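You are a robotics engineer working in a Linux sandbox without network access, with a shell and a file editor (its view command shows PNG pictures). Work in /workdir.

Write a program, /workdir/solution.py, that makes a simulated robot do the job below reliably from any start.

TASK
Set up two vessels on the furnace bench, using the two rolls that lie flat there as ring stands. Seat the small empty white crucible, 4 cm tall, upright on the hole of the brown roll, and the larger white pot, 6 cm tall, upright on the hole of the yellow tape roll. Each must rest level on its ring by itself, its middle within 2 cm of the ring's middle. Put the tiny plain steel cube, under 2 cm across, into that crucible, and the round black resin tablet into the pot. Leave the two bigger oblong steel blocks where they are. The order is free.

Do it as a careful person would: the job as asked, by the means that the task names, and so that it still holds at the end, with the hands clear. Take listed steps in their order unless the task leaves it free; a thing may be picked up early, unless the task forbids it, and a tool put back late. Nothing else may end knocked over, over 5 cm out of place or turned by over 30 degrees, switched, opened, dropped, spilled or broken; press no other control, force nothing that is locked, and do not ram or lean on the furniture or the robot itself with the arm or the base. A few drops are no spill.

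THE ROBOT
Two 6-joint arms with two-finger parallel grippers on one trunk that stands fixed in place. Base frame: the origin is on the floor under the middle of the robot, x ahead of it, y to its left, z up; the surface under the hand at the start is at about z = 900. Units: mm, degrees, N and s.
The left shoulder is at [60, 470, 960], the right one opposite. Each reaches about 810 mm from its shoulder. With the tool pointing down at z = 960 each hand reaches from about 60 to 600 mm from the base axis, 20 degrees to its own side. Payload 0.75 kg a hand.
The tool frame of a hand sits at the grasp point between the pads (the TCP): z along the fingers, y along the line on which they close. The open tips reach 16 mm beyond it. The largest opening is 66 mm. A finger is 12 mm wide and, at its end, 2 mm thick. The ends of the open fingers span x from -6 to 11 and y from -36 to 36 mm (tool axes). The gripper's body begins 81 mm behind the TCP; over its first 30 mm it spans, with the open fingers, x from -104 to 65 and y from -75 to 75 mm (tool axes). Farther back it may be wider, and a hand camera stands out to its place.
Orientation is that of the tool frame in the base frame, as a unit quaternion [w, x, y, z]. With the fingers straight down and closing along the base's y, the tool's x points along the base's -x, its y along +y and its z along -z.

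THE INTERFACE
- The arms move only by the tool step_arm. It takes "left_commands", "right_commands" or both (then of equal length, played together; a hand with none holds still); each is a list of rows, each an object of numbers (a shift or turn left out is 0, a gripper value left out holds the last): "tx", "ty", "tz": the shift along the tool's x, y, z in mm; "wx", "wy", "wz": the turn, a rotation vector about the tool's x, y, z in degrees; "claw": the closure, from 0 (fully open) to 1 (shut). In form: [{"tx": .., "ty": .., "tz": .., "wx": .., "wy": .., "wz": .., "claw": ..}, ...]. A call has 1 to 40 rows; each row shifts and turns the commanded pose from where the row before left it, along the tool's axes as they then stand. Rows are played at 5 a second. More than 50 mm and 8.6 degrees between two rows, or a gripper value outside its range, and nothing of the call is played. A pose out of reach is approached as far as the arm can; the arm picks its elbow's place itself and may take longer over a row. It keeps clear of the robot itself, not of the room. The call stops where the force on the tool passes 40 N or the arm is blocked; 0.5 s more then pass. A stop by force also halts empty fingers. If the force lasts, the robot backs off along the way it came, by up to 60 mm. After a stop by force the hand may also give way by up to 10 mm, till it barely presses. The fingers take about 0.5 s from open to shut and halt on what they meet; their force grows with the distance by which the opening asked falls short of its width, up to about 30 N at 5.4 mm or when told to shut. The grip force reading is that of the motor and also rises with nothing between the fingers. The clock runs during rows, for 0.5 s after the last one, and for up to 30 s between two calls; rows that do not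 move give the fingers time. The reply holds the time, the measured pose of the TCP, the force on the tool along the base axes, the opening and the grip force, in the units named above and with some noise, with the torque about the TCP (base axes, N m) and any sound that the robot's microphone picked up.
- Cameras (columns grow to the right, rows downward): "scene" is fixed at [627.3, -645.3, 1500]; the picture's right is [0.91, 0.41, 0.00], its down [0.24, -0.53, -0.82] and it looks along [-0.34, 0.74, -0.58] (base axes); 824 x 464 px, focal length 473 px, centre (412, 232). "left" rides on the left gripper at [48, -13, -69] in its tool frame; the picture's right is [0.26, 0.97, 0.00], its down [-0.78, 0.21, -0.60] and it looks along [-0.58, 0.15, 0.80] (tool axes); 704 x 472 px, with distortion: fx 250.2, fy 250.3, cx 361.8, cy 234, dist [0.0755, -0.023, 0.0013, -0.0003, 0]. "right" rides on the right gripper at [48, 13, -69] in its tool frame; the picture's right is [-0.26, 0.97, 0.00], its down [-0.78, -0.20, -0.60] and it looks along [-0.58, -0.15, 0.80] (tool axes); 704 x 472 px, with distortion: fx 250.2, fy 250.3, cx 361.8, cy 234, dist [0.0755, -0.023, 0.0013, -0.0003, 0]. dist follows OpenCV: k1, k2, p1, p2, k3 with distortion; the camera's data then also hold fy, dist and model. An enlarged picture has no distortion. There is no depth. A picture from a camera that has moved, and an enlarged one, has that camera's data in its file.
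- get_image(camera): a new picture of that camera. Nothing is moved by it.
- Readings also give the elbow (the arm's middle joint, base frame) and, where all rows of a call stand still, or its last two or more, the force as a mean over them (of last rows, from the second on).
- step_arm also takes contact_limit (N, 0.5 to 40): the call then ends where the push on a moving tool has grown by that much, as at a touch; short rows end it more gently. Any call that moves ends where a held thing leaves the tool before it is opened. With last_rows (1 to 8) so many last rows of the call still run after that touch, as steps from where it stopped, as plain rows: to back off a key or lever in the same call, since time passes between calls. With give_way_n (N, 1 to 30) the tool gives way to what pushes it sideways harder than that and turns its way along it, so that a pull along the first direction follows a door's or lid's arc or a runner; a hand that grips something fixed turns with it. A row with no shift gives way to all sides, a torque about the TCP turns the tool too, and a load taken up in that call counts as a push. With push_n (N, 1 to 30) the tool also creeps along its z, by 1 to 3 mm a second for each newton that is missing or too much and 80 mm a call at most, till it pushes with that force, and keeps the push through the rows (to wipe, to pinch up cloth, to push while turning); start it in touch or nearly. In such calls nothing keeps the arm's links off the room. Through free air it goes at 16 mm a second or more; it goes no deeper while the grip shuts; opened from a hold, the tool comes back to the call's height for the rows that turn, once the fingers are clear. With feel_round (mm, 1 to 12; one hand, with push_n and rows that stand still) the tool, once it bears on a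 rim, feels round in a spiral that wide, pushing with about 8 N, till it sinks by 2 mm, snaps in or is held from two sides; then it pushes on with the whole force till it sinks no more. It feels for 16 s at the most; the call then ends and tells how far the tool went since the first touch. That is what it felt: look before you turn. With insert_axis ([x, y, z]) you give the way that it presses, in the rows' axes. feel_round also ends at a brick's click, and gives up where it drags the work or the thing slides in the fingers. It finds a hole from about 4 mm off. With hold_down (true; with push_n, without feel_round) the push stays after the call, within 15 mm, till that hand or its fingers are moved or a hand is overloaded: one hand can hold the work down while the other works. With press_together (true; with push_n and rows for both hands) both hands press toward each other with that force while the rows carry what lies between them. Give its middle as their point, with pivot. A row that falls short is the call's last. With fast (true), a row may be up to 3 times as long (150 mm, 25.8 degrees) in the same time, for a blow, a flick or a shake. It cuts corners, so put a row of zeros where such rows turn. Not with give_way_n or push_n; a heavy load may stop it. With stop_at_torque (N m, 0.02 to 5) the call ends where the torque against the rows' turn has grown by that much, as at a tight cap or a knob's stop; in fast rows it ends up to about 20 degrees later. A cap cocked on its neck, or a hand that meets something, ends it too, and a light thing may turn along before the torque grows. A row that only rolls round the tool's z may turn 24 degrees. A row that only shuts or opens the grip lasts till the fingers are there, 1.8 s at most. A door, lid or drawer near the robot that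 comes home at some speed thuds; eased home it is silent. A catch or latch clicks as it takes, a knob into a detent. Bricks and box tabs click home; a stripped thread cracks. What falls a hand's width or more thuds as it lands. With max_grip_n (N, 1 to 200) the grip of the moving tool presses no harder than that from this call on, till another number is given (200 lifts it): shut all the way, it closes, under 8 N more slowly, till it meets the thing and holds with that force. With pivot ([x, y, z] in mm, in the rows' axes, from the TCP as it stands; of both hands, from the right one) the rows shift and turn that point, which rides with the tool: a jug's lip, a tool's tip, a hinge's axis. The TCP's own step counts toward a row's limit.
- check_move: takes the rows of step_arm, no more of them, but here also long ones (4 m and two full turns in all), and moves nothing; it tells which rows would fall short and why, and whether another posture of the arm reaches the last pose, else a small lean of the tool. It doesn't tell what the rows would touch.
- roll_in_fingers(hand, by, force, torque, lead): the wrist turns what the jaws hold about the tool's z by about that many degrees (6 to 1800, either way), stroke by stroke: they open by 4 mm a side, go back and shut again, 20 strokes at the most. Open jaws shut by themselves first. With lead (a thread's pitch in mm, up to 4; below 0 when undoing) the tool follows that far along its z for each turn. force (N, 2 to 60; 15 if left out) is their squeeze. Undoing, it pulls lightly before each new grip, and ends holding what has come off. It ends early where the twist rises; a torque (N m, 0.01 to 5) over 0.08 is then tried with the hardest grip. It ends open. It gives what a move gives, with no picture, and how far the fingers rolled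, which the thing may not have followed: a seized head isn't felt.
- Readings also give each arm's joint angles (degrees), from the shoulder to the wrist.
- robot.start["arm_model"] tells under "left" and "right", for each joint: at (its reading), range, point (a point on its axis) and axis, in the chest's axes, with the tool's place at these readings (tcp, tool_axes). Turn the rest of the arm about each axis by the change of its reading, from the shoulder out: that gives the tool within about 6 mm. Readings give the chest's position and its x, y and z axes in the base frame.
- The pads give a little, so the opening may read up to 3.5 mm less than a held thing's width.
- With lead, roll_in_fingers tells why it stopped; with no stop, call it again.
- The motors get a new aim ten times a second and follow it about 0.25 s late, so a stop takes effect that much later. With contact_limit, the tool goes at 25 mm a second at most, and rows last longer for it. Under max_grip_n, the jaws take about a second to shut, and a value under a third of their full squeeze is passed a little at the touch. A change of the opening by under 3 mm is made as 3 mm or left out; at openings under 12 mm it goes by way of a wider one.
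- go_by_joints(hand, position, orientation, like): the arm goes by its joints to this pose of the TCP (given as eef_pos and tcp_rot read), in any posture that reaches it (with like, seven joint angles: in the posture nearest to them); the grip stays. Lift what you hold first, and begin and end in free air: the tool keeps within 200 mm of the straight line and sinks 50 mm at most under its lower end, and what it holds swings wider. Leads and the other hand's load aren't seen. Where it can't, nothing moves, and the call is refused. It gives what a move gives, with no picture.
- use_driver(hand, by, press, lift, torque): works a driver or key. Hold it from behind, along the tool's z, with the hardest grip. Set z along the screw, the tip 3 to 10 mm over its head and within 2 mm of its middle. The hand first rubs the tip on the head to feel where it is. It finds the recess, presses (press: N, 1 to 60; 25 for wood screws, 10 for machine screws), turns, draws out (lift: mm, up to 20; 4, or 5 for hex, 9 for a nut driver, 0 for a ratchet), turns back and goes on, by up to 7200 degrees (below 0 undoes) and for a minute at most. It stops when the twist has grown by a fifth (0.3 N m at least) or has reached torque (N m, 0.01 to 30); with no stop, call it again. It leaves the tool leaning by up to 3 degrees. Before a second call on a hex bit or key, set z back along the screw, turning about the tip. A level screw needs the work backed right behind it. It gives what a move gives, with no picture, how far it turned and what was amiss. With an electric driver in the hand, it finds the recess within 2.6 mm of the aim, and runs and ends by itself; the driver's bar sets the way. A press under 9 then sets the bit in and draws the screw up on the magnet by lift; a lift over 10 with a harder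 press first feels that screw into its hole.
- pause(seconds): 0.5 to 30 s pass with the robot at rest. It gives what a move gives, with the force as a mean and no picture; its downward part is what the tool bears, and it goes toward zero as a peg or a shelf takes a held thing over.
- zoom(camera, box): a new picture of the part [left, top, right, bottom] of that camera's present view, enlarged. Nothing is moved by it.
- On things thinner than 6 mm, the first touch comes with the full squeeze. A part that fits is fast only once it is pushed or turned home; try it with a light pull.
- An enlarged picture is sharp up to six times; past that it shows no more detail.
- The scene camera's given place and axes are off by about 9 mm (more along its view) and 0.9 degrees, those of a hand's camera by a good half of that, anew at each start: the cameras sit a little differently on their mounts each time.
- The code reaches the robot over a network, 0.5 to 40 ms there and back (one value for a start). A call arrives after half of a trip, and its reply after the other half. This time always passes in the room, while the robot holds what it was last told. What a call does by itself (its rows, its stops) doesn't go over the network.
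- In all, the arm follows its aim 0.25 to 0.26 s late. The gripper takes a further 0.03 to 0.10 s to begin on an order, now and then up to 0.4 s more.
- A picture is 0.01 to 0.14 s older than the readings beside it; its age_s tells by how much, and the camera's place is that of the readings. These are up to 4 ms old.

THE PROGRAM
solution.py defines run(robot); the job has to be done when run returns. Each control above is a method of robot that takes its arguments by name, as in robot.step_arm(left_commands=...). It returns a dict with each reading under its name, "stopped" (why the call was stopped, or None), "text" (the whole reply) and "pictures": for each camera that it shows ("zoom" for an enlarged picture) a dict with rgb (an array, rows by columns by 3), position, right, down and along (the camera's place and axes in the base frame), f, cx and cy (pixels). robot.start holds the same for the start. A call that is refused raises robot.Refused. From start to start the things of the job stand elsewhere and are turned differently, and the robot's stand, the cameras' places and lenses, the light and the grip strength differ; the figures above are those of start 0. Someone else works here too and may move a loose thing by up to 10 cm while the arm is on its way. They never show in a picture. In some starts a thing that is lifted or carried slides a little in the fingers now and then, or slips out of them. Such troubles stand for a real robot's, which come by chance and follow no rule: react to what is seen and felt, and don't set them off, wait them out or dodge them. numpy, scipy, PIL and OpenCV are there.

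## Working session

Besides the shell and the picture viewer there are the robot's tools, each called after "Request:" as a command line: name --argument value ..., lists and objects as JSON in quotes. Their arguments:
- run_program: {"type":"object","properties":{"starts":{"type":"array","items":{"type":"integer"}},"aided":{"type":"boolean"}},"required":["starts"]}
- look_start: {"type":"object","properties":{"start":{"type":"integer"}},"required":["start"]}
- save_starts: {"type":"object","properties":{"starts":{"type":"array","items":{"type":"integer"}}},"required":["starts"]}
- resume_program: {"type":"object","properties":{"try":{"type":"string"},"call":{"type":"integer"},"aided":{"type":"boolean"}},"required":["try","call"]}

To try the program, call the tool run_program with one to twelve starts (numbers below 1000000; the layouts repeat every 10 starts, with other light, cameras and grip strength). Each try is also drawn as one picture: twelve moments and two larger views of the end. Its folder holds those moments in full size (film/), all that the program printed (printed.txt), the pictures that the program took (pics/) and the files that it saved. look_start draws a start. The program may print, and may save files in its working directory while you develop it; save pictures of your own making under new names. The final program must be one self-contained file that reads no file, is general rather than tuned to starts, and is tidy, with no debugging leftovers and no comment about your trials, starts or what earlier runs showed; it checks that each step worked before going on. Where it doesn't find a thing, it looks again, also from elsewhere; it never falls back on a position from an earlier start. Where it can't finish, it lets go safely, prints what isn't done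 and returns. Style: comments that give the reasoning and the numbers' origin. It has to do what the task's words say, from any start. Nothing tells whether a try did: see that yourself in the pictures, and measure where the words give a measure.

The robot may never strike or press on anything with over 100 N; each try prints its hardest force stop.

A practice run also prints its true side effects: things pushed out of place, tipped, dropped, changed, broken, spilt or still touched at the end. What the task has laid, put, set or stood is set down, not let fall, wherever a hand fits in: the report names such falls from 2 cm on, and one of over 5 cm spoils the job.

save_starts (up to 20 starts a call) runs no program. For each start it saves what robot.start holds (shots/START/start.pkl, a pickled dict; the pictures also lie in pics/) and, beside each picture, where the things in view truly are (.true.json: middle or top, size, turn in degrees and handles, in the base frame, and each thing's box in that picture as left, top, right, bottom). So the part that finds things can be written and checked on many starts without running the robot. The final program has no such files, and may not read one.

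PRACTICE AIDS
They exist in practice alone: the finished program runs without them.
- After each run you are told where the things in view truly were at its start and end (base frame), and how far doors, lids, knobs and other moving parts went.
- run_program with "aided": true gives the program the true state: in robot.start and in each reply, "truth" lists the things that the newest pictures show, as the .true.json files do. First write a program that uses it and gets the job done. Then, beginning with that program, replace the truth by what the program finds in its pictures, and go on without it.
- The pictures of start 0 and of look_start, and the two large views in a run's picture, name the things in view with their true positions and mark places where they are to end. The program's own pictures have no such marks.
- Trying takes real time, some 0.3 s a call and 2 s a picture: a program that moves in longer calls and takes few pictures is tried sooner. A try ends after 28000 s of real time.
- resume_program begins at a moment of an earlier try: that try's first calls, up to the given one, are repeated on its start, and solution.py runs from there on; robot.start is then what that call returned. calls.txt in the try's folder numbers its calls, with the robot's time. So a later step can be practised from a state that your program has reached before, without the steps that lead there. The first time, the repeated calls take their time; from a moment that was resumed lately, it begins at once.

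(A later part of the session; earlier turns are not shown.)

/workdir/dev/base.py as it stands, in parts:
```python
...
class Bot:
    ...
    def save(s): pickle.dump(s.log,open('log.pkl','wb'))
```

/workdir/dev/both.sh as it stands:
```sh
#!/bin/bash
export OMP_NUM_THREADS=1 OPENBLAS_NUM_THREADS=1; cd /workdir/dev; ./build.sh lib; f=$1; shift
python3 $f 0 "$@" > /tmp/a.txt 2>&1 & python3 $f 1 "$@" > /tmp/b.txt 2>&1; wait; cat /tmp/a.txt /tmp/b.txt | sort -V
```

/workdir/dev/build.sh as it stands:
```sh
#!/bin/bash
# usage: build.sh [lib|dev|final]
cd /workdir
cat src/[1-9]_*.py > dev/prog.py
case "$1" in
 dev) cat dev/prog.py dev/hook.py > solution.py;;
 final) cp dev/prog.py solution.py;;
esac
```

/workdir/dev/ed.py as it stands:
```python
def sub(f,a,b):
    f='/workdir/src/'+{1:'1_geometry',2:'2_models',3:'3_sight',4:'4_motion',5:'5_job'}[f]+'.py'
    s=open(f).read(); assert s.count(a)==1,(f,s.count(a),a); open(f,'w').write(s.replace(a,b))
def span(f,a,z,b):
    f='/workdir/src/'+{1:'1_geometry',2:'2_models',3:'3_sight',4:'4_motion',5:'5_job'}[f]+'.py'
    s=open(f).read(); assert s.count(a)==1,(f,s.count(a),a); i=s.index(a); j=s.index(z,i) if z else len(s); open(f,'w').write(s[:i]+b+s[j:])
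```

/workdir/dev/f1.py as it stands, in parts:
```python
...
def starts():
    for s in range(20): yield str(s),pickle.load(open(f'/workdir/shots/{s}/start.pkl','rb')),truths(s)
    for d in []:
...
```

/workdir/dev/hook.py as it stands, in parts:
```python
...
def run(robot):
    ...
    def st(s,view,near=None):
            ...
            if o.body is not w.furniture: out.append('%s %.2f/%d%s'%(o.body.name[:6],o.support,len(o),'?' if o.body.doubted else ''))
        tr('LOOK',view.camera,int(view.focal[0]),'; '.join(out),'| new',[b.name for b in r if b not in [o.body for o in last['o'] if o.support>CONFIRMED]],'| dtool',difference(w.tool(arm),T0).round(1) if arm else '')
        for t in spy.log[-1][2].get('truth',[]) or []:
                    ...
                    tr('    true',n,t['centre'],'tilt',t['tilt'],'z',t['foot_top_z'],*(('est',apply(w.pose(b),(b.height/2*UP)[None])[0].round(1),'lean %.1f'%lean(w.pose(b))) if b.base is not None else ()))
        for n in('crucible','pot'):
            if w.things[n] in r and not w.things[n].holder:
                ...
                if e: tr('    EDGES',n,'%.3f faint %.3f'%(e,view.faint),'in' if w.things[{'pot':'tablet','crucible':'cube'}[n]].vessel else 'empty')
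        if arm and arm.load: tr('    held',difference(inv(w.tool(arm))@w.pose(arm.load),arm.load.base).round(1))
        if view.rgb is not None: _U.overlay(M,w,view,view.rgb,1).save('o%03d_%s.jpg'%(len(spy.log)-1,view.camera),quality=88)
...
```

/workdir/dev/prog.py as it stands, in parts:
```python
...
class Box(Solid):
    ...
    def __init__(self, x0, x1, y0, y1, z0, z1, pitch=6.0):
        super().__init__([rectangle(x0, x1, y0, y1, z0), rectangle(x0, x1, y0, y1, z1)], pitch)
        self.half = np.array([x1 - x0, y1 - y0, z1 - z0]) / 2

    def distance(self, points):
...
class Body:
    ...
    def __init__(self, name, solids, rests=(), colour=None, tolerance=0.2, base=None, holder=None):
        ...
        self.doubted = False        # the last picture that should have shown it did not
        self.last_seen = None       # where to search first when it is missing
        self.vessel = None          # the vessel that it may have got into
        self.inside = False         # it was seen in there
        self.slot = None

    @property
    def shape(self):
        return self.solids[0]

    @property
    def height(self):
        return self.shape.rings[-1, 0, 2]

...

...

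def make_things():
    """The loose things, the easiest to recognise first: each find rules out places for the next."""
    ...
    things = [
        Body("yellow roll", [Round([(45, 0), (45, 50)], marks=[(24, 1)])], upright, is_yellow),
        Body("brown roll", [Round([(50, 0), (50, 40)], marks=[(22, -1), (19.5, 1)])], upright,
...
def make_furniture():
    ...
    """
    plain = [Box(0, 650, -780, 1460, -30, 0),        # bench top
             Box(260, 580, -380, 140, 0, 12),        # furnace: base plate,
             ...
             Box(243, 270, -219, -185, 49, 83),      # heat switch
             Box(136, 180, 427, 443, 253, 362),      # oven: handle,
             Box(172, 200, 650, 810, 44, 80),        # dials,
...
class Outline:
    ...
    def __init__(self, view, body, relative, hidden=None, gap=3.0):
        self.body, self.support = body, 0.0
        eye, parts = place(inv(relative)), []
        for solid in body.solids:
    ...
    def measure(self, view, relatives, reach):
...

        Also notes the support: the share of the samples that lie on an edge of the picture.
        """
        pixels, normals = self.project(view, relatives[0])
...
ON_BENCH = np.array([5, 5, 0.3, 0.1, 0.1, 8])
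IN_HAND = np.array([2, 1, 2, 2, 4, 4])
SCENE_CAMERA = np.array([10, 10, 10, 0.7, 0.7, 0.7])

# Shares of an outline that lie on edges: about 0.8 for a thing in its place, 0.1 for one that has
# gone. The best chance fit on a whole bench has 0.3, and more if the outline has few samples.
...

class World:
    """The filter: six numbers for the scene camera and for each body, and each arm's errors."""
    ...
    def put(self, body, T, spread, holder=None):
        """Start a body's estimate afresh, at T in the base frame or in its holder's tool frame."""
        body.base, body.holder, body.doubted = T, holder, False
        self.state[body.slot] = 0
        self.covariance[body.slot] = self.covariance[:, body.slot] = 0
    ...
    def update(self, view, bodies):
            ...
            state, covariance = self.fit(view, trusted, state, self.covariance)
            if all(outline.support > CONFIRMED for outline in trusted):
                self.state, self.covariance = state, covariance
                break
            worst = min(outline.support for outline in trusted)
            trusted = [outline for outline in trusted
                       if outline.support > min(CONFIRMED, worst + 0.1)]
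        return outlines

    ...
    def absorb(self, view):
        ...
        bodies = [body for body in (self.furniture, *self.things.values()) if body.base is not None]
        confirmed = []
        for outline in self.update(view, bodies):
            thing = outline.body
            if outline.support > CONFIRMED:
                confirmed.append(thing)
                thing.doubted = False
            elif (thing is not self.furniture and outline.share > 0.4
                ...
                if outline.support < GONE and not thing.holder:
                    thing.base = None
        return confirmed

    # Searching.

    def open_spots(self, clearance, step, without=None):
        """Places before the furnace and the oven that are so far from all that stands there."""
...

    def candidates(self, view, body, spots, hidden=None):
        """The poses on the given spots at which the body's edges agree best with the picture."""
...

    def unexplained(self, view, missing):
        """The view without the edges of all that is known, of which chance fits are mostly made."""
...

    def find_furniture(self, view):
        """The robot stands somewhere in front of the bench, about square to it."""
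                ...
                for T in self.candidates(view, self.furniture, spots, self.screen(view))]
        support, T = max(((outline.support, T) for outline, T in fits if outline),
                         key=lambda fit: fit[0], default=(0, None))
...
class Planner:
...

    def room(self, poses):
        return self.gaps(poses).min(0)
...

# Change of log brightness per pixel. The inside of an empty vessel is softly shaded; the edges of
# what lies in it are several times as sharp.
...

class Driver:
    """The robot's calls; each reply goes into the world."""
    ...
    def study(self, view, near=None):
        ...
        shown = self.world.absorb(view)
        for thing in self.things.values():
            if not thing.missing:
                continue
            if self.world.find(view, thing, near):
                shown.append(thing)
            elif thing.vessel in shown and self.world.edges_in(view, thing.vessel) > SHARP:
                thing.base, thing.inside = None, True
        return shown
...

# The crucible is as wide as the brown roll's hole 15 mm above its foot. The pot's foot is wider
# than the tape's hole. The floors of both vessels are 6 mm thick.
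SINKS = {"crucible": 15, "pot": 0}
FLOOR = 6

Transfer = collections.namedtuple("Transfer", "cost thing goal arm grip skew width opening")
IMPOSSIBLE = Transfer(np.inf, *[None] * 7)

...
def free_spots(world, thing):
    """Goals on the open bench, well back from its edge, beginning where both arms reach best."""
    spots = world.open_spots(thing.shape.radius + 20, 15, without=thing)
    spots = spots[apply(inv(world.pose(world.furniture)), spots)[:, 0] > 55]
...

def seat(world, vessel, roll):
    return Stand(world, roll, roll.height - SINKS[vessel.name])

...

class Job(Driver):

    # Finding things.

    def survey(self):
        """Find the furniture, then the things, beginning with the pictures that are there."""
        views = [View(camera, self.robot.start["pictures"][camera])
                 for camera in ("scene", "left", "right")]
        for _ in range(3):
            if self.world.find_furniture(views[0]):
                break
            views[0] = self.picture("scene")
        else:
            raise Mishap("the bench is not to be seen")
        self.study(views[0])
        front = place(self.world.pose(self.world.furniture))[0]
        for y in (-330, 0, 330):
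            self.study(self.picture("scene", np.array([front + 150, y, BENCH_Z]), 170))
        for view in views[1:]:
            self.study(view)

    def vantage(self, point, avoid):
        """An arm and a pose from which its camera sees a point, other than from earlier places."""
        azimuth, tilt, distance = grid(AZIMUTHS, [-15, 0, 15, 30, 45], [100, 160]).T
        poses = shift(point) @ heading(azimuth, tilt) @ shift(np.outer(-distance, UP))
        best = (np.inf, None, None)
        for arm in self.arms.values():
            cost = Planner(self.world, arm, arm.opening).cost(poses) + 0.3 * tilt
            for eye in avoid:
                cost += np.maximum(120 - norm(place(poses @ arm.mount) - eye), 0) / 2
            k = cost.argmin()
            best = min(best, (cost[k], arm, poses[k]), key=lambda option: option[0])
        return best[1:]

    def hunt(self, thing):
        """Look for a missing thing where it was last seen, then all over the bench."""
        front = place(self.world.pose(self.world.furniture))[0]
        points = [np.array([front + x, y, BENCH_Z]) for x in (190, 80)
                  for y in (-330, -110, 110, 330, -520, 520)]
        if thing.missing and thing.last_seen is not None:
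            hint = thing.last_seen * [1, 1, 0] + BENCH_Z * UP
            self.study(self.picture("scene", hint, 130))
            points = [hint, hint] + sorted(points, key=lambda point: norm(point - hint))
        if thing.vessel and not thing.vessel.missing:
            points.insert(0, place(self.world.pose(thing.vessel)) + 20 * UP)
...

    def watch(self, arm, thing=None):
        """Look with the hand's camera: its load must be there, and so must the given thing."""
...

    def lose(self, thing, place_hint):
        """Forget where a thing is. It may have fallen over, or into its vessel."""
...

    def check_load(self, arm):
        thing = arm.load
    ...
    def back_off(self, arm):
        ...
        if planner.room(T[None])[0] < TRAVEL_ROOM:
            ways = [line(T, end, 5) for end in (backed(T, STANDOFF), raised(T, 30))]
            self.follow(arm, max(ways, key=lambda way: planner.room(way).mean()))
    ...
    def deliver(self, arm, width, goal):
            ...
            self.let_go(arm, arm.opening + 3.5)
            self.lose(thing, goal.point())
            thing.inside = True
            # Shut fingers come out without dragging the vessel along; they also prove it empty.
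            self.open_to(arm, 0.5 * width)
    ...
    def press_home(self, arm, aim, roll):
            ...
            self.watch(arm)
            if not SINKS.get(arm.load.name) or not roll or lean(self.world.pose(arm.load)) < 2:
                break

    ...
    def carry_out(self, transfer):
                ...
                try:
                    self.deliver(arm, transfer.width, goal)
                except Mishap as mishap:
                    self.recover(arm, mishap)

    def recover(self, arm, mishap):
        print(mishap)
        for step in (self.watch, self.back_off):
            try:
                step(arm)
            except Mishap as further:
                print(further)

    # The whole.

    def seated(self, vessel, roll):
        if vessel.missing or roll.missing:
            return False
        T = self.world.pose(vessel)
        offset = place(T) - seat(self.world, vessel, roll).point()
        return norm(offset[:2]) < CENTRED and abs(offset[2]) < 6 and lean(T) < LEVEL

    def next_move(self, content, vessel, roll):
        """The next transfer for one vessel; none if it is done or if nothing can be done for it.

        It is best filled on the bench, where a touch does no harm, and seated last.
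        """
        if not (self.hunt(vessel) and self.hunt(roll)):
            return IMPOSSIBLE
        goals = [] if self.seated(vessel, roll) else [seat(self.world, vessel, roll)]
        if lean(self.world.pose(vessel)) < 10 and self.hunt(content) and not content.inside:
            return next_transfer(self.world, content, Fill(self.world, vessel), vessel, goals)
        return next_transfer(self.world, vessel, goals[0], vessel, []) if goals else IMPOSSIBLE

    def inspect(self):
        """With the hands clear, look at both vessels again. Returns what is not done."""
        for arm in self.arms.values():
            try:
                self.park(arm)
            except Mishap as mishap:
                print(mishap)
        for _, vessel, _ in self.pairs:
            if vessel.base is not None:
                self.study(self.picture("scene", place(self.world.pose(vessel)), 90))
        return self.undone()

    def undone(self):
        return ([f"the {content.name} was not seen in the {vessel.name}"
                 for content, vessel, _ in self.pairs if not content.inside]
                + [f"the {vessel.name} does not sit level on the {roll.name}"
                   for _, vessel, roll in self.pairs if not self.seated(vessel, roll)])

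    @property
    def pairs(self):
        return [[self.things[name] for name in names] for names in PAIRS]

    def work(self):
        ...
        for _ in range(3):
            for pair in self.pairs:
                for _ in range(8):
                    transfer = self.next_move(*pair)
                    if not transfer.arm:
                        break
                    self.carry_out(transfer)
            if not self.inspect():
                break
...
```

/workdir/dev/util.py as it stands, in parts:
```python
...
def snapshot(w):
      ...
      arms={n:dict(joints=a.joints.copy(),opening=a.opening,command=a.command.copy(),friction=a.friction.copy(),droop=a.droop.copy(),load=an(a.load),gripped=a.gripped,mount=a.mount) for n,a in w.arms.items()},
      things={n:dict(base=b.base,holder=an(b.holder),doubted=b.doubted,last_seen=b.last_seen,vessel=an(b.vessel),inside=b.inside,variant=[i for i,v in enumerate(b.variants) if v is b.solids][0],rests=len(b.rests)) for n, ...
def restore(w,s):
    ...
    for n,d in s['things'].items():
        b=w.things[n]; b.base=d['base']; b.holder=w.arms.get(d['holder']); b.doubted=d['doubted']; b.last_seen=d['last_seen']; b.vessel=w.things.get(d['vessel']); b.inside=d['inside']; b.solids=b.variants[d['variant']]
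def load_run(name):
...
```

View /workdir/v/ph.png

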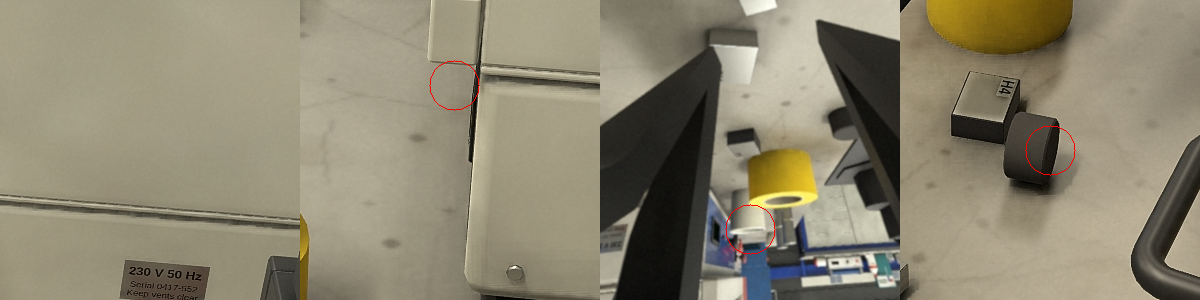

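```bash
cd /workdir/dev; python3 - <<'E'
from ed import *
# ---- models
sub(2,"""        self.last_seen = None       # where to search first when it is missing
        self.vessel = None          # the vessel that it may have got into
        self.inside = False         # it was seen in there
        self.slot = None
""","""        self.fallen = False         # it may lie any way up, and on top of something
        self.last_seen = None       # where to search first when it is missing
        self.searched = 0           # for each place on the bench, how often it was sought there
        self.vessel = None          # the vessel that it may have got into
        self.votes = 0              # pictures that show it in there, less those that do not
        self.slot = None
""")
sub(2,"""    @property
    def missing(self):""","""    @property
    def inside(self):
        return self.base is None and self.votes > 0

    @property
    def missing(self):""")
sub(2,"""def make_things():""","""# The crucible is as wide as the brown roll's hole 15 mm above its foot. The pot's foot is wider
# than the tape's hole. The floors of both vessels are 6 mm thick.
SINKS = {("crucible", "brown roll"): 15}
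FLOOR = 6


def make_things():""")
# ---- sight
span(3,"# Shares of an outline that lie on edges","class World:",'''# Every place on the bench before the furnace and the oven, in the furniture's frame.
GROUND_AXES = np.arange(0, 450, 2.5), np.arange(-450, 800, 2.5)
GROUND = grid(*GROUND_AXES, [0])

# About 0.8 of the outline of a thing in its place lies on edges, and 0.1 if it has gone. A chance
# fit has up to 0.3, and more if the outline has few samples or is the best of a whole search.
GONE = 0.25


def confirmed(outline):
    return outline.support > 0.3 + 1.2 / np.sqrt(max(len(outline), 50))


def recognised(outline):
    return (outline.share > 0.5 and outline.least_support > 0.3
            and outline.support > 0.36 + 1.6 / np.sqrt(len(outline)))


''')
sub(3,"""        Also notes the support: the share of the samples that lie on an edge of the picture.
""","""        Also notes the support: the share of the samples that lie on an edge of the picture, over
        all of them and in the direction where it is least.
""")
sub(3,"""        self.body, self.support = body, 0.0
""","""        self.body, self.support, self.least_support = body, 0.0, 0.0
""")
sub(3,"""        body.base, body.holder, body.doubted = T, holder, False
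""","""        body.base, body.holder, body.doubted, body.searched = T, holder, False, 0
""")
sub(3,"""            if all(outline.support > CONFIRMED for outline in trusted):
                self.state, self.covariance = state, covariance
                break
            worst = min(outline.support for outline in trusted)
            trusted = [outline for outline in trusted
                       if outline.support > min(CONFIRMED, worst + 0.1)]
""","""            denied = [outline.support for outline in trusted if not confirmed(outline)]
            if not denied:
                self.state, self.covariance = state, covariance
                break
            trusted = [outline for outline in trusted
                       if confirmed(outline) or outline.support > min(denied) + 0.1]
""")
sub(3,"""        confirmed = []
        for outline in self.update(view, bodies):
            thing = outline.body
            if outline.support > CONFIRMED:
                confirmed.append(thing)
""","""        shown = []
        for outline in self.update(view, bodies):
            thing = outline.body
            if confirmed(outline):
                shown.append(thing)
""")
sub(3,"""                    thing.base = None
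        return confirmed
""","""                    thing.base = None
        return shown
""")
span(3,"    def open_spots(self, clearance, step, without=None):","    def candidates(",'''    def ground(self, thing, clearance, perches=False):
        """The places on the bench, and which of them are so far from all else that stands there.

        With `perches`, places on a flat top that a thing could fall onto count as well.
        """
        room = self.pose(self.furniture)
        spots = apply(room, GROUND) * [1, 1, 0] + BENCH_Z * UP
        plate, *tall = self.furniture.solids[1:] + self.fittings
        others = [(other.shape, self.pose(other), other.name) for other in self.placed()
                  if other is not thing and not other.holder and not other.doubted]
        others = [(plate, room, "plate"), *others] + [(box, room, "") for box in tall]
        free, probes = np.ones(len(spots), bool), spots + 10 * UP
        for solid, T, name in others:
            near = np.flatnonzero(norm(spots - apply(T, solid.middle[None])) < solid.radius + 100)
            gap = solid.distance(apply(inv(T), probes[near]))
            on_top = (gap < -1) & (perches and name.endswith(("plate", "roll", "block")))
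            free[near] &= on_top | (gap > clearance)
            sunk = SINKS.get((thing.name, name), 0) * (norm((spots[near] - place(T))[:, :2]) < 10)
            spots[near, 2] += on_top * (solid.heights[-1] - sunk)
        return spots, free

    def likeliest(self, thing):
        """The best place to search next, and its odds: 1 where it was never searched.

        A thing is likely to be near where it was last seen, or else among the other things.
        """
        spots, free = self.ground(thing, 0.5 * thing.shape.radius, thing.fallen)
        hints = [place(self.pose(other)) for other in self.placed() if not other.holder]
        hints = [thing.last_seen] if thing.last_seen is not None else hints or [spots.mean(0)]
        distance = np.min([norm((spots - hint)[:, :2]) for hint in hints], 0)
        odds = free * 0.4 ** thing.searched / (1 + (distance / 100) ** 4)
        around = cv2.GaussianBlur(odds.reshape(len(GROUND_AXES[0]), -1), (0, 0), 10).ravel()
        k = np.argmax(odds * around)
        thing.searched = thing.searched + (norm(spots - spots[k]) < 30)  # even if it stays hidden
        return spots[k], odds[k]

''')
sub(1,"""        self.half = np.array([x1 - x0, y1 - y0, z1 - z0]) / 2
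""","""        self.half, self.heights = np.array([x1 - x0, y1 - y0, z1 - z0]) / 2, (z0, z1)
""")
span(3,"    def unexplained(self, view, missing):","    def find_furniture(",'''    def unexplained(self, view, thing):
        """The view without the edges of all else that is known: chance fits are made of those."""
        bodies = [self.furniture, *self.fingers(view), *self.placed()]
        bodies = [body for body in bodies if body is not thing and not body.doubted]
        outlines = self.outlines(view, bodies, self.state)
        segments = [apply(T, outline.points[:, None] + [[-0.5], [0.5]] * outline.steps[:, None])
                    for outline, T in zip(outlines, self.relatives(view, outlines, self.state))]
        return view.without(np.concatenate(segments)) if segments else view

    def find(self, view, thing, near=None, within=130):
        """Search the bench, or a part of it, for a thing. True if it was found."""
        spots, usable = self.ground(thing, 0.5 * thing.shape.radius, thing.fallen)
        if near is not None:
            usable &= norm((spots - near)[:, :2]) < within
        middles = apply(inv(self.camera(view)), spots + 0.6 * thing.height * UP)
        # Under 8 pixels in radius, any speck would fit.
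        size = view.scale(middles) * thing.shape.radius
        usable &= view.shows(middles) & (size > 8)
        usable[usable] = ~self.screen(view)(middles[usable], thing)
        if not usable.any():
            return False
        thing.searched = thing.searched + usable * np.minimum(size / 20, 1)
        rest, fits = self.unexplained(view, thing), []
        for start, solids in itertools.product(self.candidates(rest, thing, spots[usable]),
                                               thing.variants):
            spread = ON_BENCH * [1, 1, 1, 1, 1, isinstance(thing.shape, Box) or lean(start) > 45]
            if apply(start, thing.shape.rings)[..., 2].min() > BENCH_Z + 5:
                spread = np.maximum(spread, PERCHED)
            outline, T = self.try_pose(rest, thing, solids, start, spread)
            if outline and recognised(outline) and thing.colour(self.colour(view, thing, T)):
                # It takes a clearly better fit to change one's mind about which side is up.
                fits.append((outline.support + 0.04 * (solids is thing.solids), solids, T, spread))
        if fits:
            _, thing.solids, T, spread = max(fits, key=lambda fit: fit[0])
            # The wide spread ties the new place to the errors of the camera that saw it.
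            self.put(thing, T, spread * [6, 6, 1, 1, 1, 1])
            self.state, self.covariance = self.fit(
                view, self.outlines(view, [thing], self.state), self.state, self.covariance, (3, 2))
        return bool(fits)

    def look_inside(self, view, thing):
        """1 if a view shows a thing in its vessel, -1 if that looks empty, 0 if it cannot tell."""
        vessel = thing.vessel
        T = inv(self.camera(view)) @ self.pose(vessel)
        eye, mouth = place(inv(T)), vessel.shape.radii[-1] - vessel.shape.wall
        if eye[2] < vessel.height or view.scale(place(T)) < 1.2:
            return 0
        # The middle of the vessel at the height of a content's top, where it is seen past the rim.
        points = grid(*2 * [np.arange(-13, 13, 0.5)], [22])
        points = points[norm(points[:, :2]) < 13]
        crossing = points + (eye - points) * (vessel.height - 22) / (eye[2] - 22)
        seen = apply(T, points)
        keep = (norm(crossing[:, :2]) < mouth - 3) & view.shows(seen)
        keep &= ~self.screen(view)(seen, vessel)
        if keep.mean() < 0.5:
            return 0
        pixels = view.pixels(seen[keep])
        if thing.colour is is_black:
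            # Against the rim, an empty floor has a log brightness of -0.4 to -0.7, the tablet -1.1.
            rim = apply(self.pose(vessel), vessel.shape.rings[-1] * [0.95, 0.95, 1])
            shade = np.median(view.sample(view.image, pixels), 0) - self.shade(view, rim, vessel)
            return 1 if shade.mean() < -0.92 else -1
        # An empty vessel is softly shaded, by under 0.1 a pixel; the cube's edges have 0.14 or more.
        return 1 if np.percentile(view.sample(view.strength, pixels), 97) > 0.115 else -1

''')
sub(3,"""IN_HAND = np.array""","""PERCHED = np.array([5, 5, 3, 6, 6, 0])
IN_HAND = np.array""")
span(3,"        support, T = max(((outline.support, T) for outline, T in fits if outline),",None,'''        fits = [(outline.support, T) for outline, T in fits if outline and confirmed(outline)]
        if fits:
            self.put(self.furniture, max(fits, key=lambda fit: fit[0])[1], spread)
        return bool(fits)
''')
# ---- motion
span(4,"# Change of log brightness per pixel.","class Driver:","\n")
sub(4,"""    def room(self, poses):""","""    def in_between(self, point, eyes):
        \"\"\"How many obstacles are at the sight lines from some eyes to a point.\"\"\"
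        return sum(solid.hides(apply(T, point[None])[0], apply(T, eyes), grow)
                   for solid, T, _ in self.obstacles for grow in (0, 8))

    def room(self, poses):""")
span(4,"        for thing in self.things.values():\n            if not thing.missing:",None,'''        for thing in self.things.values():
            if thing.missing and self.world.find(view, thing, near):
                shown.append(thing)
            elif thing.base is None and thing.vessel in shown:
                thing.votes += self.world.look_inside(view, thing)
        return shown
''')
# ---- job
span(5,"# The crucible is as wide as the brown roll's hole","Transfer = collections","")
span(5,"    spots = world.open_spots(thing.shape.radius + 20, 15, without=thing)","def seat(",'''    spots, free = world.ground(thing, thing.shape.radius + 20)
    spots = spots[free & (GROUND[:, 0] > 55)]
    goals = []
    while len(spots) and len(goals) < 8:
        spot = spots[np.max([norm(spots - arm.shoulder) for arm in world.arms.values()], 0).argmin()]
        goals.append(Stand(world, spot=spot))
        spots = spots[norm(spots - spot) > 55]
    return goals


''')
sub(5,"roll.height - SINKS[vessel.name])","roll.height - SINKS.get((vessel.name, roll.name), 0))")
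sub(5,"""            if not SINKS.get(arm.load.name) or not roll or lean(self.world.pose(arm.load)) < 2:
""","""            sinks = roll and (arm.load.name, roll.name) in SINKS
            if not sinks or lean(self.world.pose(arm.load)) < 2:
""")
span(5,"    def survey(self):","    def watch(",'''    def survey(self):
        """Find the furniture, then the things, beginning with the pictures that are there."""
        views = [View(camera, self.robot.start["pictures"][camera])
                 for camera in ("scene", "left", "right")]
        for _ in range(3):
            if self.world.find_furniture(views[0]):
                break
            for arm in self.arms.values():  # the hands may be in the way; behind them is free air
                self.go(arm, shift([-40, 0, 0]) @ self.world.tool(arm), BRISK)
            views = [self.picture(view.camera) for view in views]
        else:
            raise Mishap("the bench is not to be seen")
        self.study(views[0])
        front = place(self.world.pose(self.world.furniture))[0]
        for y in (-330, 0, 330):
            self.study(self.picture("scene", np.array([front + 150, y, BENCH_Z]), 170))
        for view in views[1:]:
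            self.study(view)

    def look_at(self, point):
        """Look at a point with a hand's camera: steeply, past all else, and from a new place."""
        azimuth, tilt, distance = grid(AZIMUTHS, [-15, 0, 15, 30, 45], [90, 150]).T
        poses = shift(point) @ heading(azimuth, tilt) @ shift(np.outer(-distance, UP))
        options = []
        for arm in self.arms.values():
            planner, eyes = Planner(self.world, arm, arm.opening), place(poses @ arm.mount)
            slant = np.degrees(np.arccos((eyes - point)[:, 2] / norm(eyes - point)))
            cost = planner.cost(poses) + slant + 60 * planner.in_between(point, eyes)
            for earlier in self.eyes[-6:]:
                cost += np.maximum(80 - norm(eyes - earlier), 0) / 2
            options.append((cost.min(), arm, poses[cost.argmin()]))
        cost, arm, T = min(options, key=lambda option: option[0])
        if np.isfinite(cost):
            self.eyes.append(place(T @ arm.mount))
            try:
                self.take_over(arm)
                self.travel(arm, T)
            except Mishap as mishap:
                print(mishap)
            self.study(self.picture(arm.name))

    def hunt(self, thing, looks=12, enough=0.0):
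        """Look for a missing thing, till the odds of the best place left are no more than `enough`."""
        for _ in range(2):
            if thing.missing and thing.vessel and not thing.vessel.missing:
                self.look_at(place(self.world.pose(thing.vessel)) + 22 * UP)
        for look in range(looks):
            if not thing.missing:
                break
            point, odds = self.world.likeliest(thing)
            if odds <= enough:
                break
            if look == 0 and thing.last_seen is not None:
                self.study(self.picture("scene", point, 150))
            else:
                self.look_at(point + 10 * UP)
        return not thing.missing

''')
span(5,"    def lose(self, thing, place_hint):","    def check_load(",'''    def lose(self, thing, point):
        """Forget where a thing is. It may have fallen over, or into its vessel if that is near."""
        thing.base, thing.holder, thing.last_seen = None, None, point
        thing.fallen, thing.searched, thing.votes = True, 0, 0
        if len(thing.rests) == 1:
            thing.rests += turned(on_its_side(thing.shape), 15, 360)
        for content, vessel, _ in self.pairs:
            if thing is vessel and content.inside:
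                self.lose(content, point)
            elif thing is content:
                # A slip is noticed up to 60 mm of the way late.
                near = vessel.base is None or norm((place(self.world.pose(vessel)) - point)[:2]) < 70
                content.vessel = vessel if near else None

''')
sub(5,"(backed(T, STANDOFF), raised(T, 30))","(backed(T, STANDOFF), above(T, 30))")
sub(5,"""            self.lose(thing, goal.point())
            thing.inside = True
""","""            self.lose(thing, goal.point())
""")
sub(5,"""                    self.deliver(arm, transfer.width, goal)
                except Mishap as mishap:
                    self.recover(arm, mishap)
""","""                    self.deliver(arm, transfer.width, goal)
                except Mishap as mishap:
                    self.recover(arm, mishap)
        self.set_down(arm)

    def set_down(self, arm):
        \"\"\"The last resort for a load: lower it onto whatever is below, and let go there.\"\"\"
        if arm.load:
            thing, T = arm.load, self.world.tool(arm)
            way = line(T, raised(T, BENCH_Z - place(T)[2]), 2)
            clear = np.cumprod(self.planner(arm).room(way) > -3, dtype=bool)
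            try:
                self.follow(arm, np.concatenate([[T], way[clear]]), touching=True)
            except Mishap as mishap:
                print(mishap)
            point = place(self.world.pose(thing))
            self.let_go(arm, arm.opening + 16)
            self.lose(thing, point)
            self.go(arm, backed(self.world.tool(arm), STANDOFF), GENTLE)
""")
span(5,"    def seated(self, vessel, roll):","    def inspect(self):",'''    def seated(self, vessel, roll):
        if vessel.missing or roll.missing:
            return False
        T = self.world.pose(vessel)
        offset = place(T) - seat(self.world, vessel, roll).point()
        # Each new try has its own risks, so a little less is asked after the first.
        level = LEVEL + min(max(self.moves[vessel, roll] - 1, 0), 3)
        return norm(offset[:2]) < CENTRED and abs(offset[2]) < 6 and lean(T) < level

    def next_step(self, content, vessel, roll):
        """The thing to move next for one vessel, its goal, and the detours worth weighing.

        A vessel is best filled on the bench, where a touch does no harm, and seated last.
        """
        if not (self.hunt(vessel) and self.hunt(roll)):
            return None
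        goals = [] if self.seated(vessel, roll) else [seat(self.world, vessel, roll)]
        if lean(self.world.pose(vessel)) < 10 and self.hunt(content) and not content.inside:
            return content, Fill(self.world, vessel), goals
        return (vessel, goals[0], []) if goals else None

    def work_on(self, content, vessel, roll):
        doubts = 0
        for _ in range(10):
            for thing in self.things.values():  # what could be in the way must be known
                if not any(thing in pair for pair in self.pairs):
                    self.hunt(thing, looks=2, enough=0.5)
            step = self.next_step(content, vessel, roll)
            if not step or doubts == 2:
                break
            thing, goal, detours = step
            if thing.missing or goal.partner.missing:
                continue
            transfer = next_transfer(self.world, thing, goal, vessel, detours)
            if transfer.arm:
                self.moves[transfer.thing, transfer.goal.partner] += 1
                self.carry_out(transfer)
            else:
                print(f"no way is seen to bring the {thing.name} to {goal}; looking closer")
                doubts += 1
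                for point in (place(self.world.pose(thing)), goal.point()):
                    self.look_at(point + 20 * UP)

''')
sub(5,"""            for pair in self.pairs:
                for _ in range(8):
                    transfer = self.next_move(*pair)
                    if not transfer.arm:
                        break
                    self.carry_out(transfer)
""","""            for pair in self.pairs:
                self.work_on(*pair)
""")
sub(5,"""    @property
    def pairs(self):
        return [[self.things[name] for name in names] for names in PAIRS]

""","")
sub(5,"""class Job(Driver):

""","""class Job(Driver):

    def __init__(self, robot):
        super().__init__(robot)
        self.pairs = [[self.things[name] for name in names] for names in PAIRS]
        self.eyes = []                      # the places from which it has searched
        self.moves = collections.Counter()  # how often a thing was brought to another

""")
E
python3 - <<'E'
import re
f='/workdir/dev/util.py'; s=open(f).read()
s=s.replace("inside=b.inside,variant","votes=b.votes,fallen=b.fallen,variant").replace("b.inside=d['inside'];","b.votes=d.get('votes',int(d.get('inside',0))); b.fallen=d.get('fallen',False);")
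open(f,'w').write(s)
f='/workdir/dev/hook.py'; s=open(f).read()
s=s.replace("if o.support>CONFIRMED]","if confirmed(o)]")
a=s.index("        for n in('crucible','pot'):"); b=s.index("        if arm and arm.load: tr(")
s=s[:a]+"""        for n in('cube','tablet'):
            b=w.things[n]
            if b.base is None and b.vessel in r: tr('    INSIDE',n,w.look_inside(view,b),'votes',b.votes)
"""+s[b:]
open(f,'w').write(s)
E
./build.sh lib; python3 -m pyflakes prog.py 2>&1 | head; timeout 560 ./both.sh f4.py
```

```text
python3.13: No module named pyflakes
10 rms 3.2 1.8 1.3 n 8 scale 0.006 yaw 0.2 furn 2.3 0.6 0.1 ['second stud WRONG 328 502', 'cube missing'] 10s
010_start7 rms 1.0 0.9 0.8 0.7 0.8 0.8 n 8 scale 0.003 yaw -0.1 furn 0.7 1.6 -0.1 [] 12s
010_start8 rms 0.8 0.6 0.6 0.5 0.5 n 10 scale 0.002 yaw 0.5 furn -2.5 -8.7 -1.2 [] 9s
11 rms 3.9 3.9 3.6 n 9 scale 0.012 yaw -0.8 furn -0.2 -3.2 0.1 ['cube missing'] 11s
12 rms 0.3 0.5 1.2 n 7 scale 0.005 yaw 0.5 furn 0.1 6.1 0.0 ['crucible missing', 'stud missing', 'second stud missing'] 13s
13 rms 4.2 4.3 3.8 n 8 scale 0.015 yaw -0.0 furn 3.3 -4.1 0.0 ['pot missing', 'cube missing'] 10s
013_start0 rms 2.5 2.7 1.7 1.9 1.7 1.6 n 9 scale 0.006 yaw 0.3 furn 2.1 -0.2 0.0 ['second stud WRONG 327 503'] 9s
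013_start1 rms 1.7 1.3 0.8 0.5 0.6 0.9 n 9 scale 0.003 yaw -0.9 furn 1.6 -2.0 0.1 ['cube missing'] 11s
013_start2 rms 2.2 1.4 0.8 0.5 0.5 0.4 n 9 scale 0.001 yaw 0.3 furn 0.8 2.2 -0.1 ['second stud missing'] 9s
013_start3 rms 1.4 1.3 1.2 0.9 1.1 1.1 n 10 scale 0.004 yaw 0.7 furn 3.4 -2.0 0.3 [] 10s
013_start4 rms 0.9 0.9 0.6 0.6 0.7 0.7 n 10 scale 0.002 yaw 0.1 furn 2.0 -1.5 0.2 [] 9s
013_start5 rms 5.7 3.9 3.2 2.8 2.5 n 10 scale 0.009 yaw -0.5 furn 2.4 -3.4 0.1 [] 9s
013_start6 rms 0.9 0.9 1.3 0.9 0.8 0.8 n 10 scale -0.002 yaw -0.5 furn 2.2 0.4 0.2 [] 10s
013_start8 rms 0.8 0.6 0.4 0.4 0.4 n 10 scale 0.000 yaw 0.6 furn -3.2 -6.9 -1.4 [] 10s
013_start9 rms 1.1 1.0 0.9 0.8 0.8 0.8 n 10 scale 0.002 yaw -0.3 furn 2.1 1.4 0.2 [] 11s
14 rms 0.9 0.9 0.8 n 7 scale 0.004 yaw 0.3 furn 1.4 0.3 -0.1 ['stud missing', 'second stud missing', 'cube missing'] 12s
15 rms 1.0 0.9 0.8 n 10 scale 0.002 yaw -0.4 furn 1.4 0.0 0.1 [] 9s
16 rms 1.0 1.0 1.0 n 8 scale -0.002 yaw -0.2 furn 3.2 -0.3 0.3 ['second stud missing', 'cube WRONG 496 -649'] 9s
17 rms 1.6 1.4 1.2 n 7 scale 0.006 yaw -0.6 furn 1.5 -1.7 -0.2 ['cube missing'] 10s
18 rms 1.8 0.8 0.9 n 10 scale 0.003 yaw 0.3 furn 0.7 -3.3 0.2 [] 8s
19 rms 1.3 1.7 1.3 n 8 scale 0.004 yaw -0.2 furn -0.0 -2.3 0.1 ['crucible missing', 'cube missing'] 10s
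```

```bash
cd /workdir/dev; python3 - <<'E'
from util import *
from prog import *
st=pickle.load(open('/workdir/shots/16/start.pkl','rb'))
w=World(st); v=View('scene',st['pictures']['scene']); w.find_furniture(v)
for view in [v]+[View(c,st['pictures'][c]) for c in('left','right')]:
    w.absorb(view)
    for b in w.things.values():
        if b.missing and w.find(view,b) and b.name=='cube': print('found in',view.camera); ov=overlay(__import__('prog'),w,view,st['pictures'][view.camera]['rgb'],1.5); ov.save('/workdir/v/ph.png')
E
```

```text
found in right
```

View /workdir/v/ph.png

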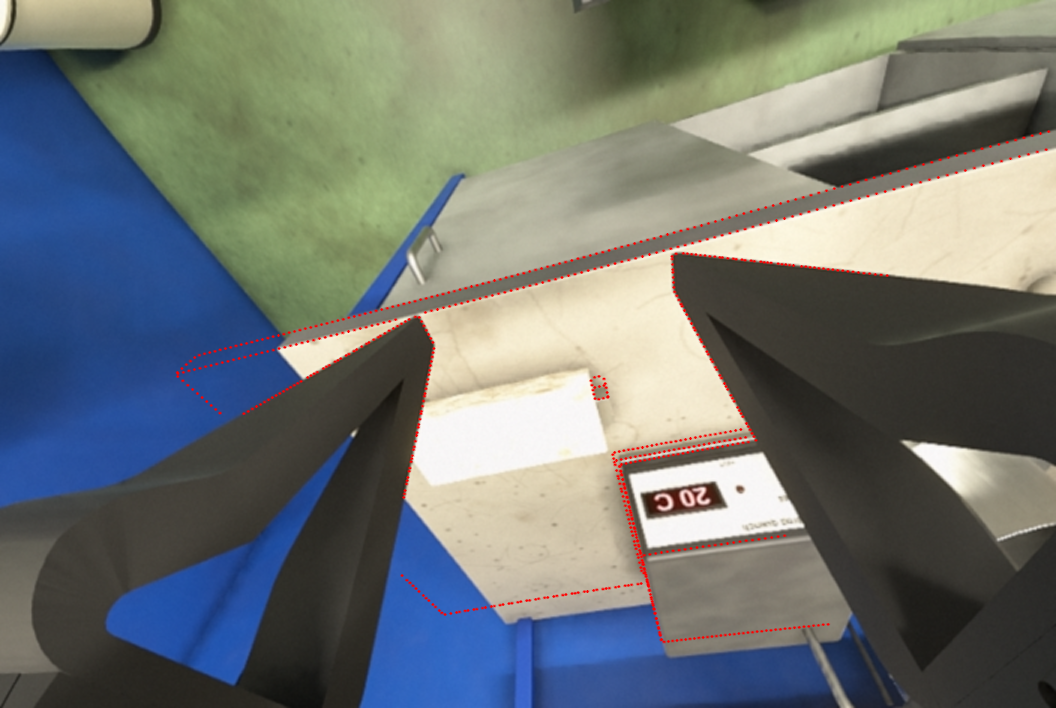

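```bash
cd /workdir/dev; cat > t9.py <<'E'
from util import *
import prog as P
from prog import *
ims=[]
for s in (16,11,19,14,17,12):
    st=pickle.load(open(f'/workdir/shots/{s}/start.pkl','rb'))
    w=World(st); v=View('scene',st['pictures']['scene']); w.find_furniture(v)
    for n in('yellow roll','brown roll','pot','tablet','block'): w.find(v,w.things[n])
    view=View('right',st['pictures']['right']); w.absorb(view)
    # top-down map at the bench height, in the furniture's frame: x 0..400 down, y -800..-250 right
    g=grid(np.arange(-20,400,1.),np.arange(-800,-250,1.),[0]); X=apply(inv(w.camera(view))@w.pose(w.furniture),g)
    px=view.pixels(X).reshape(420,550,2).astype(np.float32); im=cv2.remap(st['pictures']['right']['rgb'],px,None,cv2.INTER_LINEAR)
    for x in range(0,400,100): cv2.line(im,(0,x+20),(550,x+20),(255,0,0),1)
    for y in range(-800,-250,100): cv2.line(im,(y+800,0),(y+800,420),(255,0,0),1)
    cv2.putText(im,'%d eye %s'%(s,place(inv(w.pose(w.furniture))@w.camera(view)).round()),(5,15),0,.5,(255,255,0)); ims.append(im)
Image.fromarray(np.vstack([np.hstack(ims[:3]),np.hstack(ims[3:])])).save('/workdir/v/ph.png')
E
python3 t9.py
```

```text
(no output)
```

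View /workdir/v/ph.png

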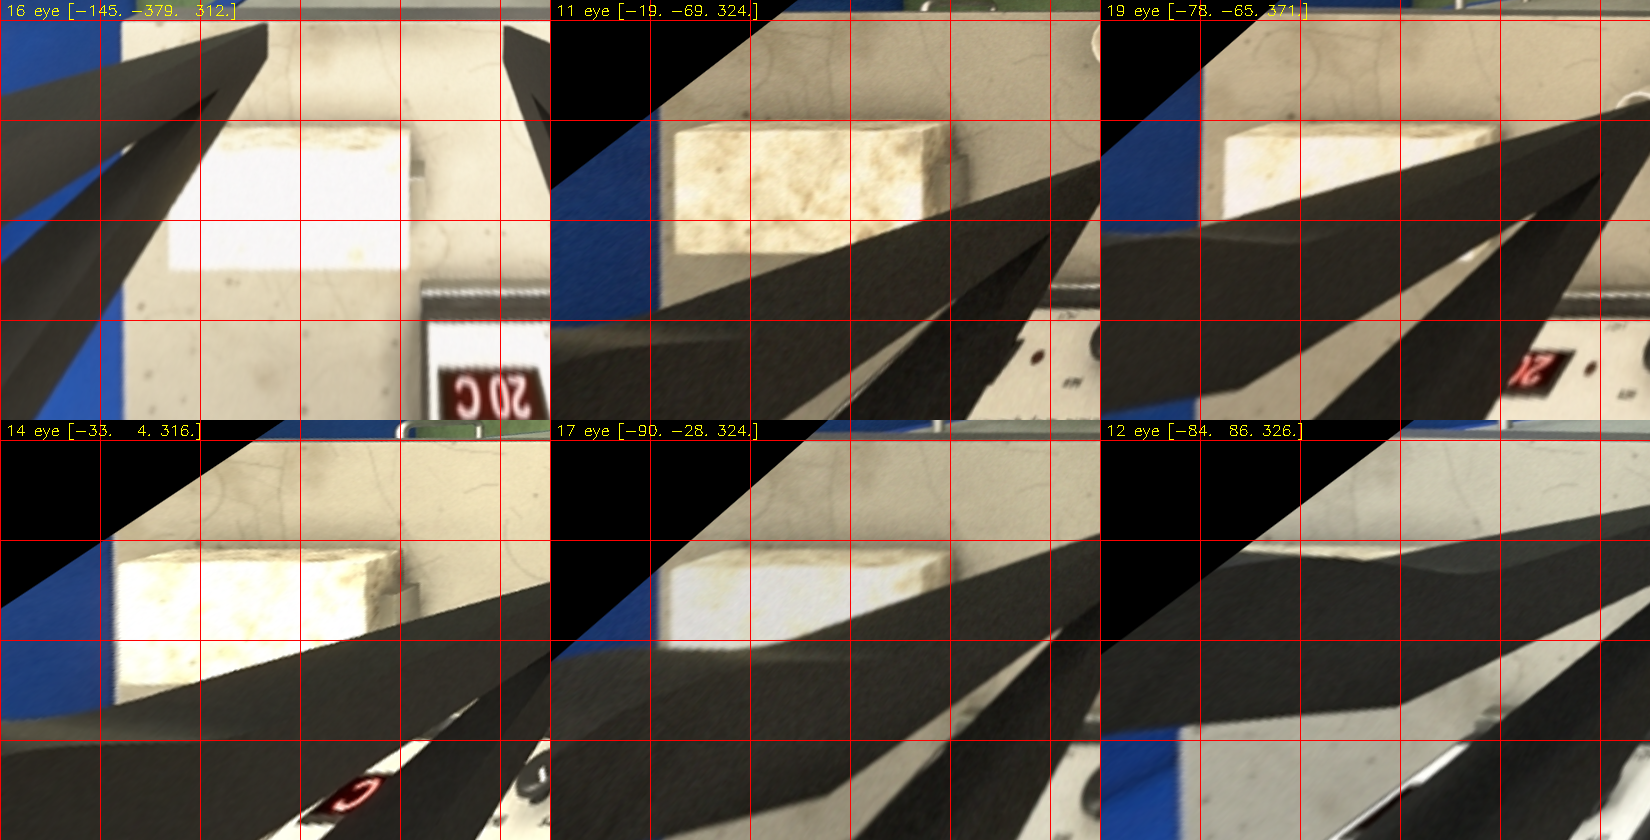

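```bash
cd /workdir/dev; python3 - <<'E'
from ed import *
sub(2,"Box(0, 650, -780, 1460, -30, 0),  ","Box(0, 650, -685, 1460, -30, 0),  ")
sub(2,"""             Box(136, 180, 427, 443, 253, 362),      # oven: handle,""","""             Box(100, 220, -630, -375, 0, 30),       # fire brick
             Box(136, 180, 427, 443, 253, 362),      # oven: handle,""")
E
./build.sh lib
cat > t10.py <<'E'
from f4 import *
import prog as P
ims=[]
for a in runs('013_start8'):
    name,st,zs,tr=a
    for i,(w,view) in enumerate(survey(st,zs)):
        print(i,difference(w.pose(w.furniture),shift([350,-270,900])).round(1),np.sqrt(np.diag(w.covariance)[w.furniture.slot]).round(1),w.state[:6].round(1))
        if i==0: overlay(P,w,view,st['pictures']['scene']['rgb'],2).save('/workdir/v/ph.png')
E
python3 t10.py
```

```text
0 [-13.8  -3.3   0.    0.   -0.   -1.2] [ 9.3 11.5  0.3  0.   0.   1. ] [-0.7 -5.2 16.3  0.6  0.2 -0.1]
1 [-10.2  -1.8   0.    0.   -0.   -0.7] [8.1 9.9 0.3 0.  0.  0.8] [ -1.7 -10.2  19.5   1.   -0.2   0.2]
2 [-9.4 -1.4  0.   0.  -0.  -0.6] [7.7 9.  0.3 0.  0.  0.7] [ -2.4 -10.3  18.6   1.   -0.4   0.2]
3 [ -7.  -10.7   0.    0.   -0.   -0.6] [6.4 7.9 0.3 0.  0.  0.7] [ -0.2 -20.3  18.2   1.   -0.4   0.2]
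4 [-7.9 -8.2  0.   0.  -0.  -0.7] [5.3 7.1 0.3 0.  0.  0.6] [ -1.4 -17.9  18.3   1.   -0.4   0.1]
```

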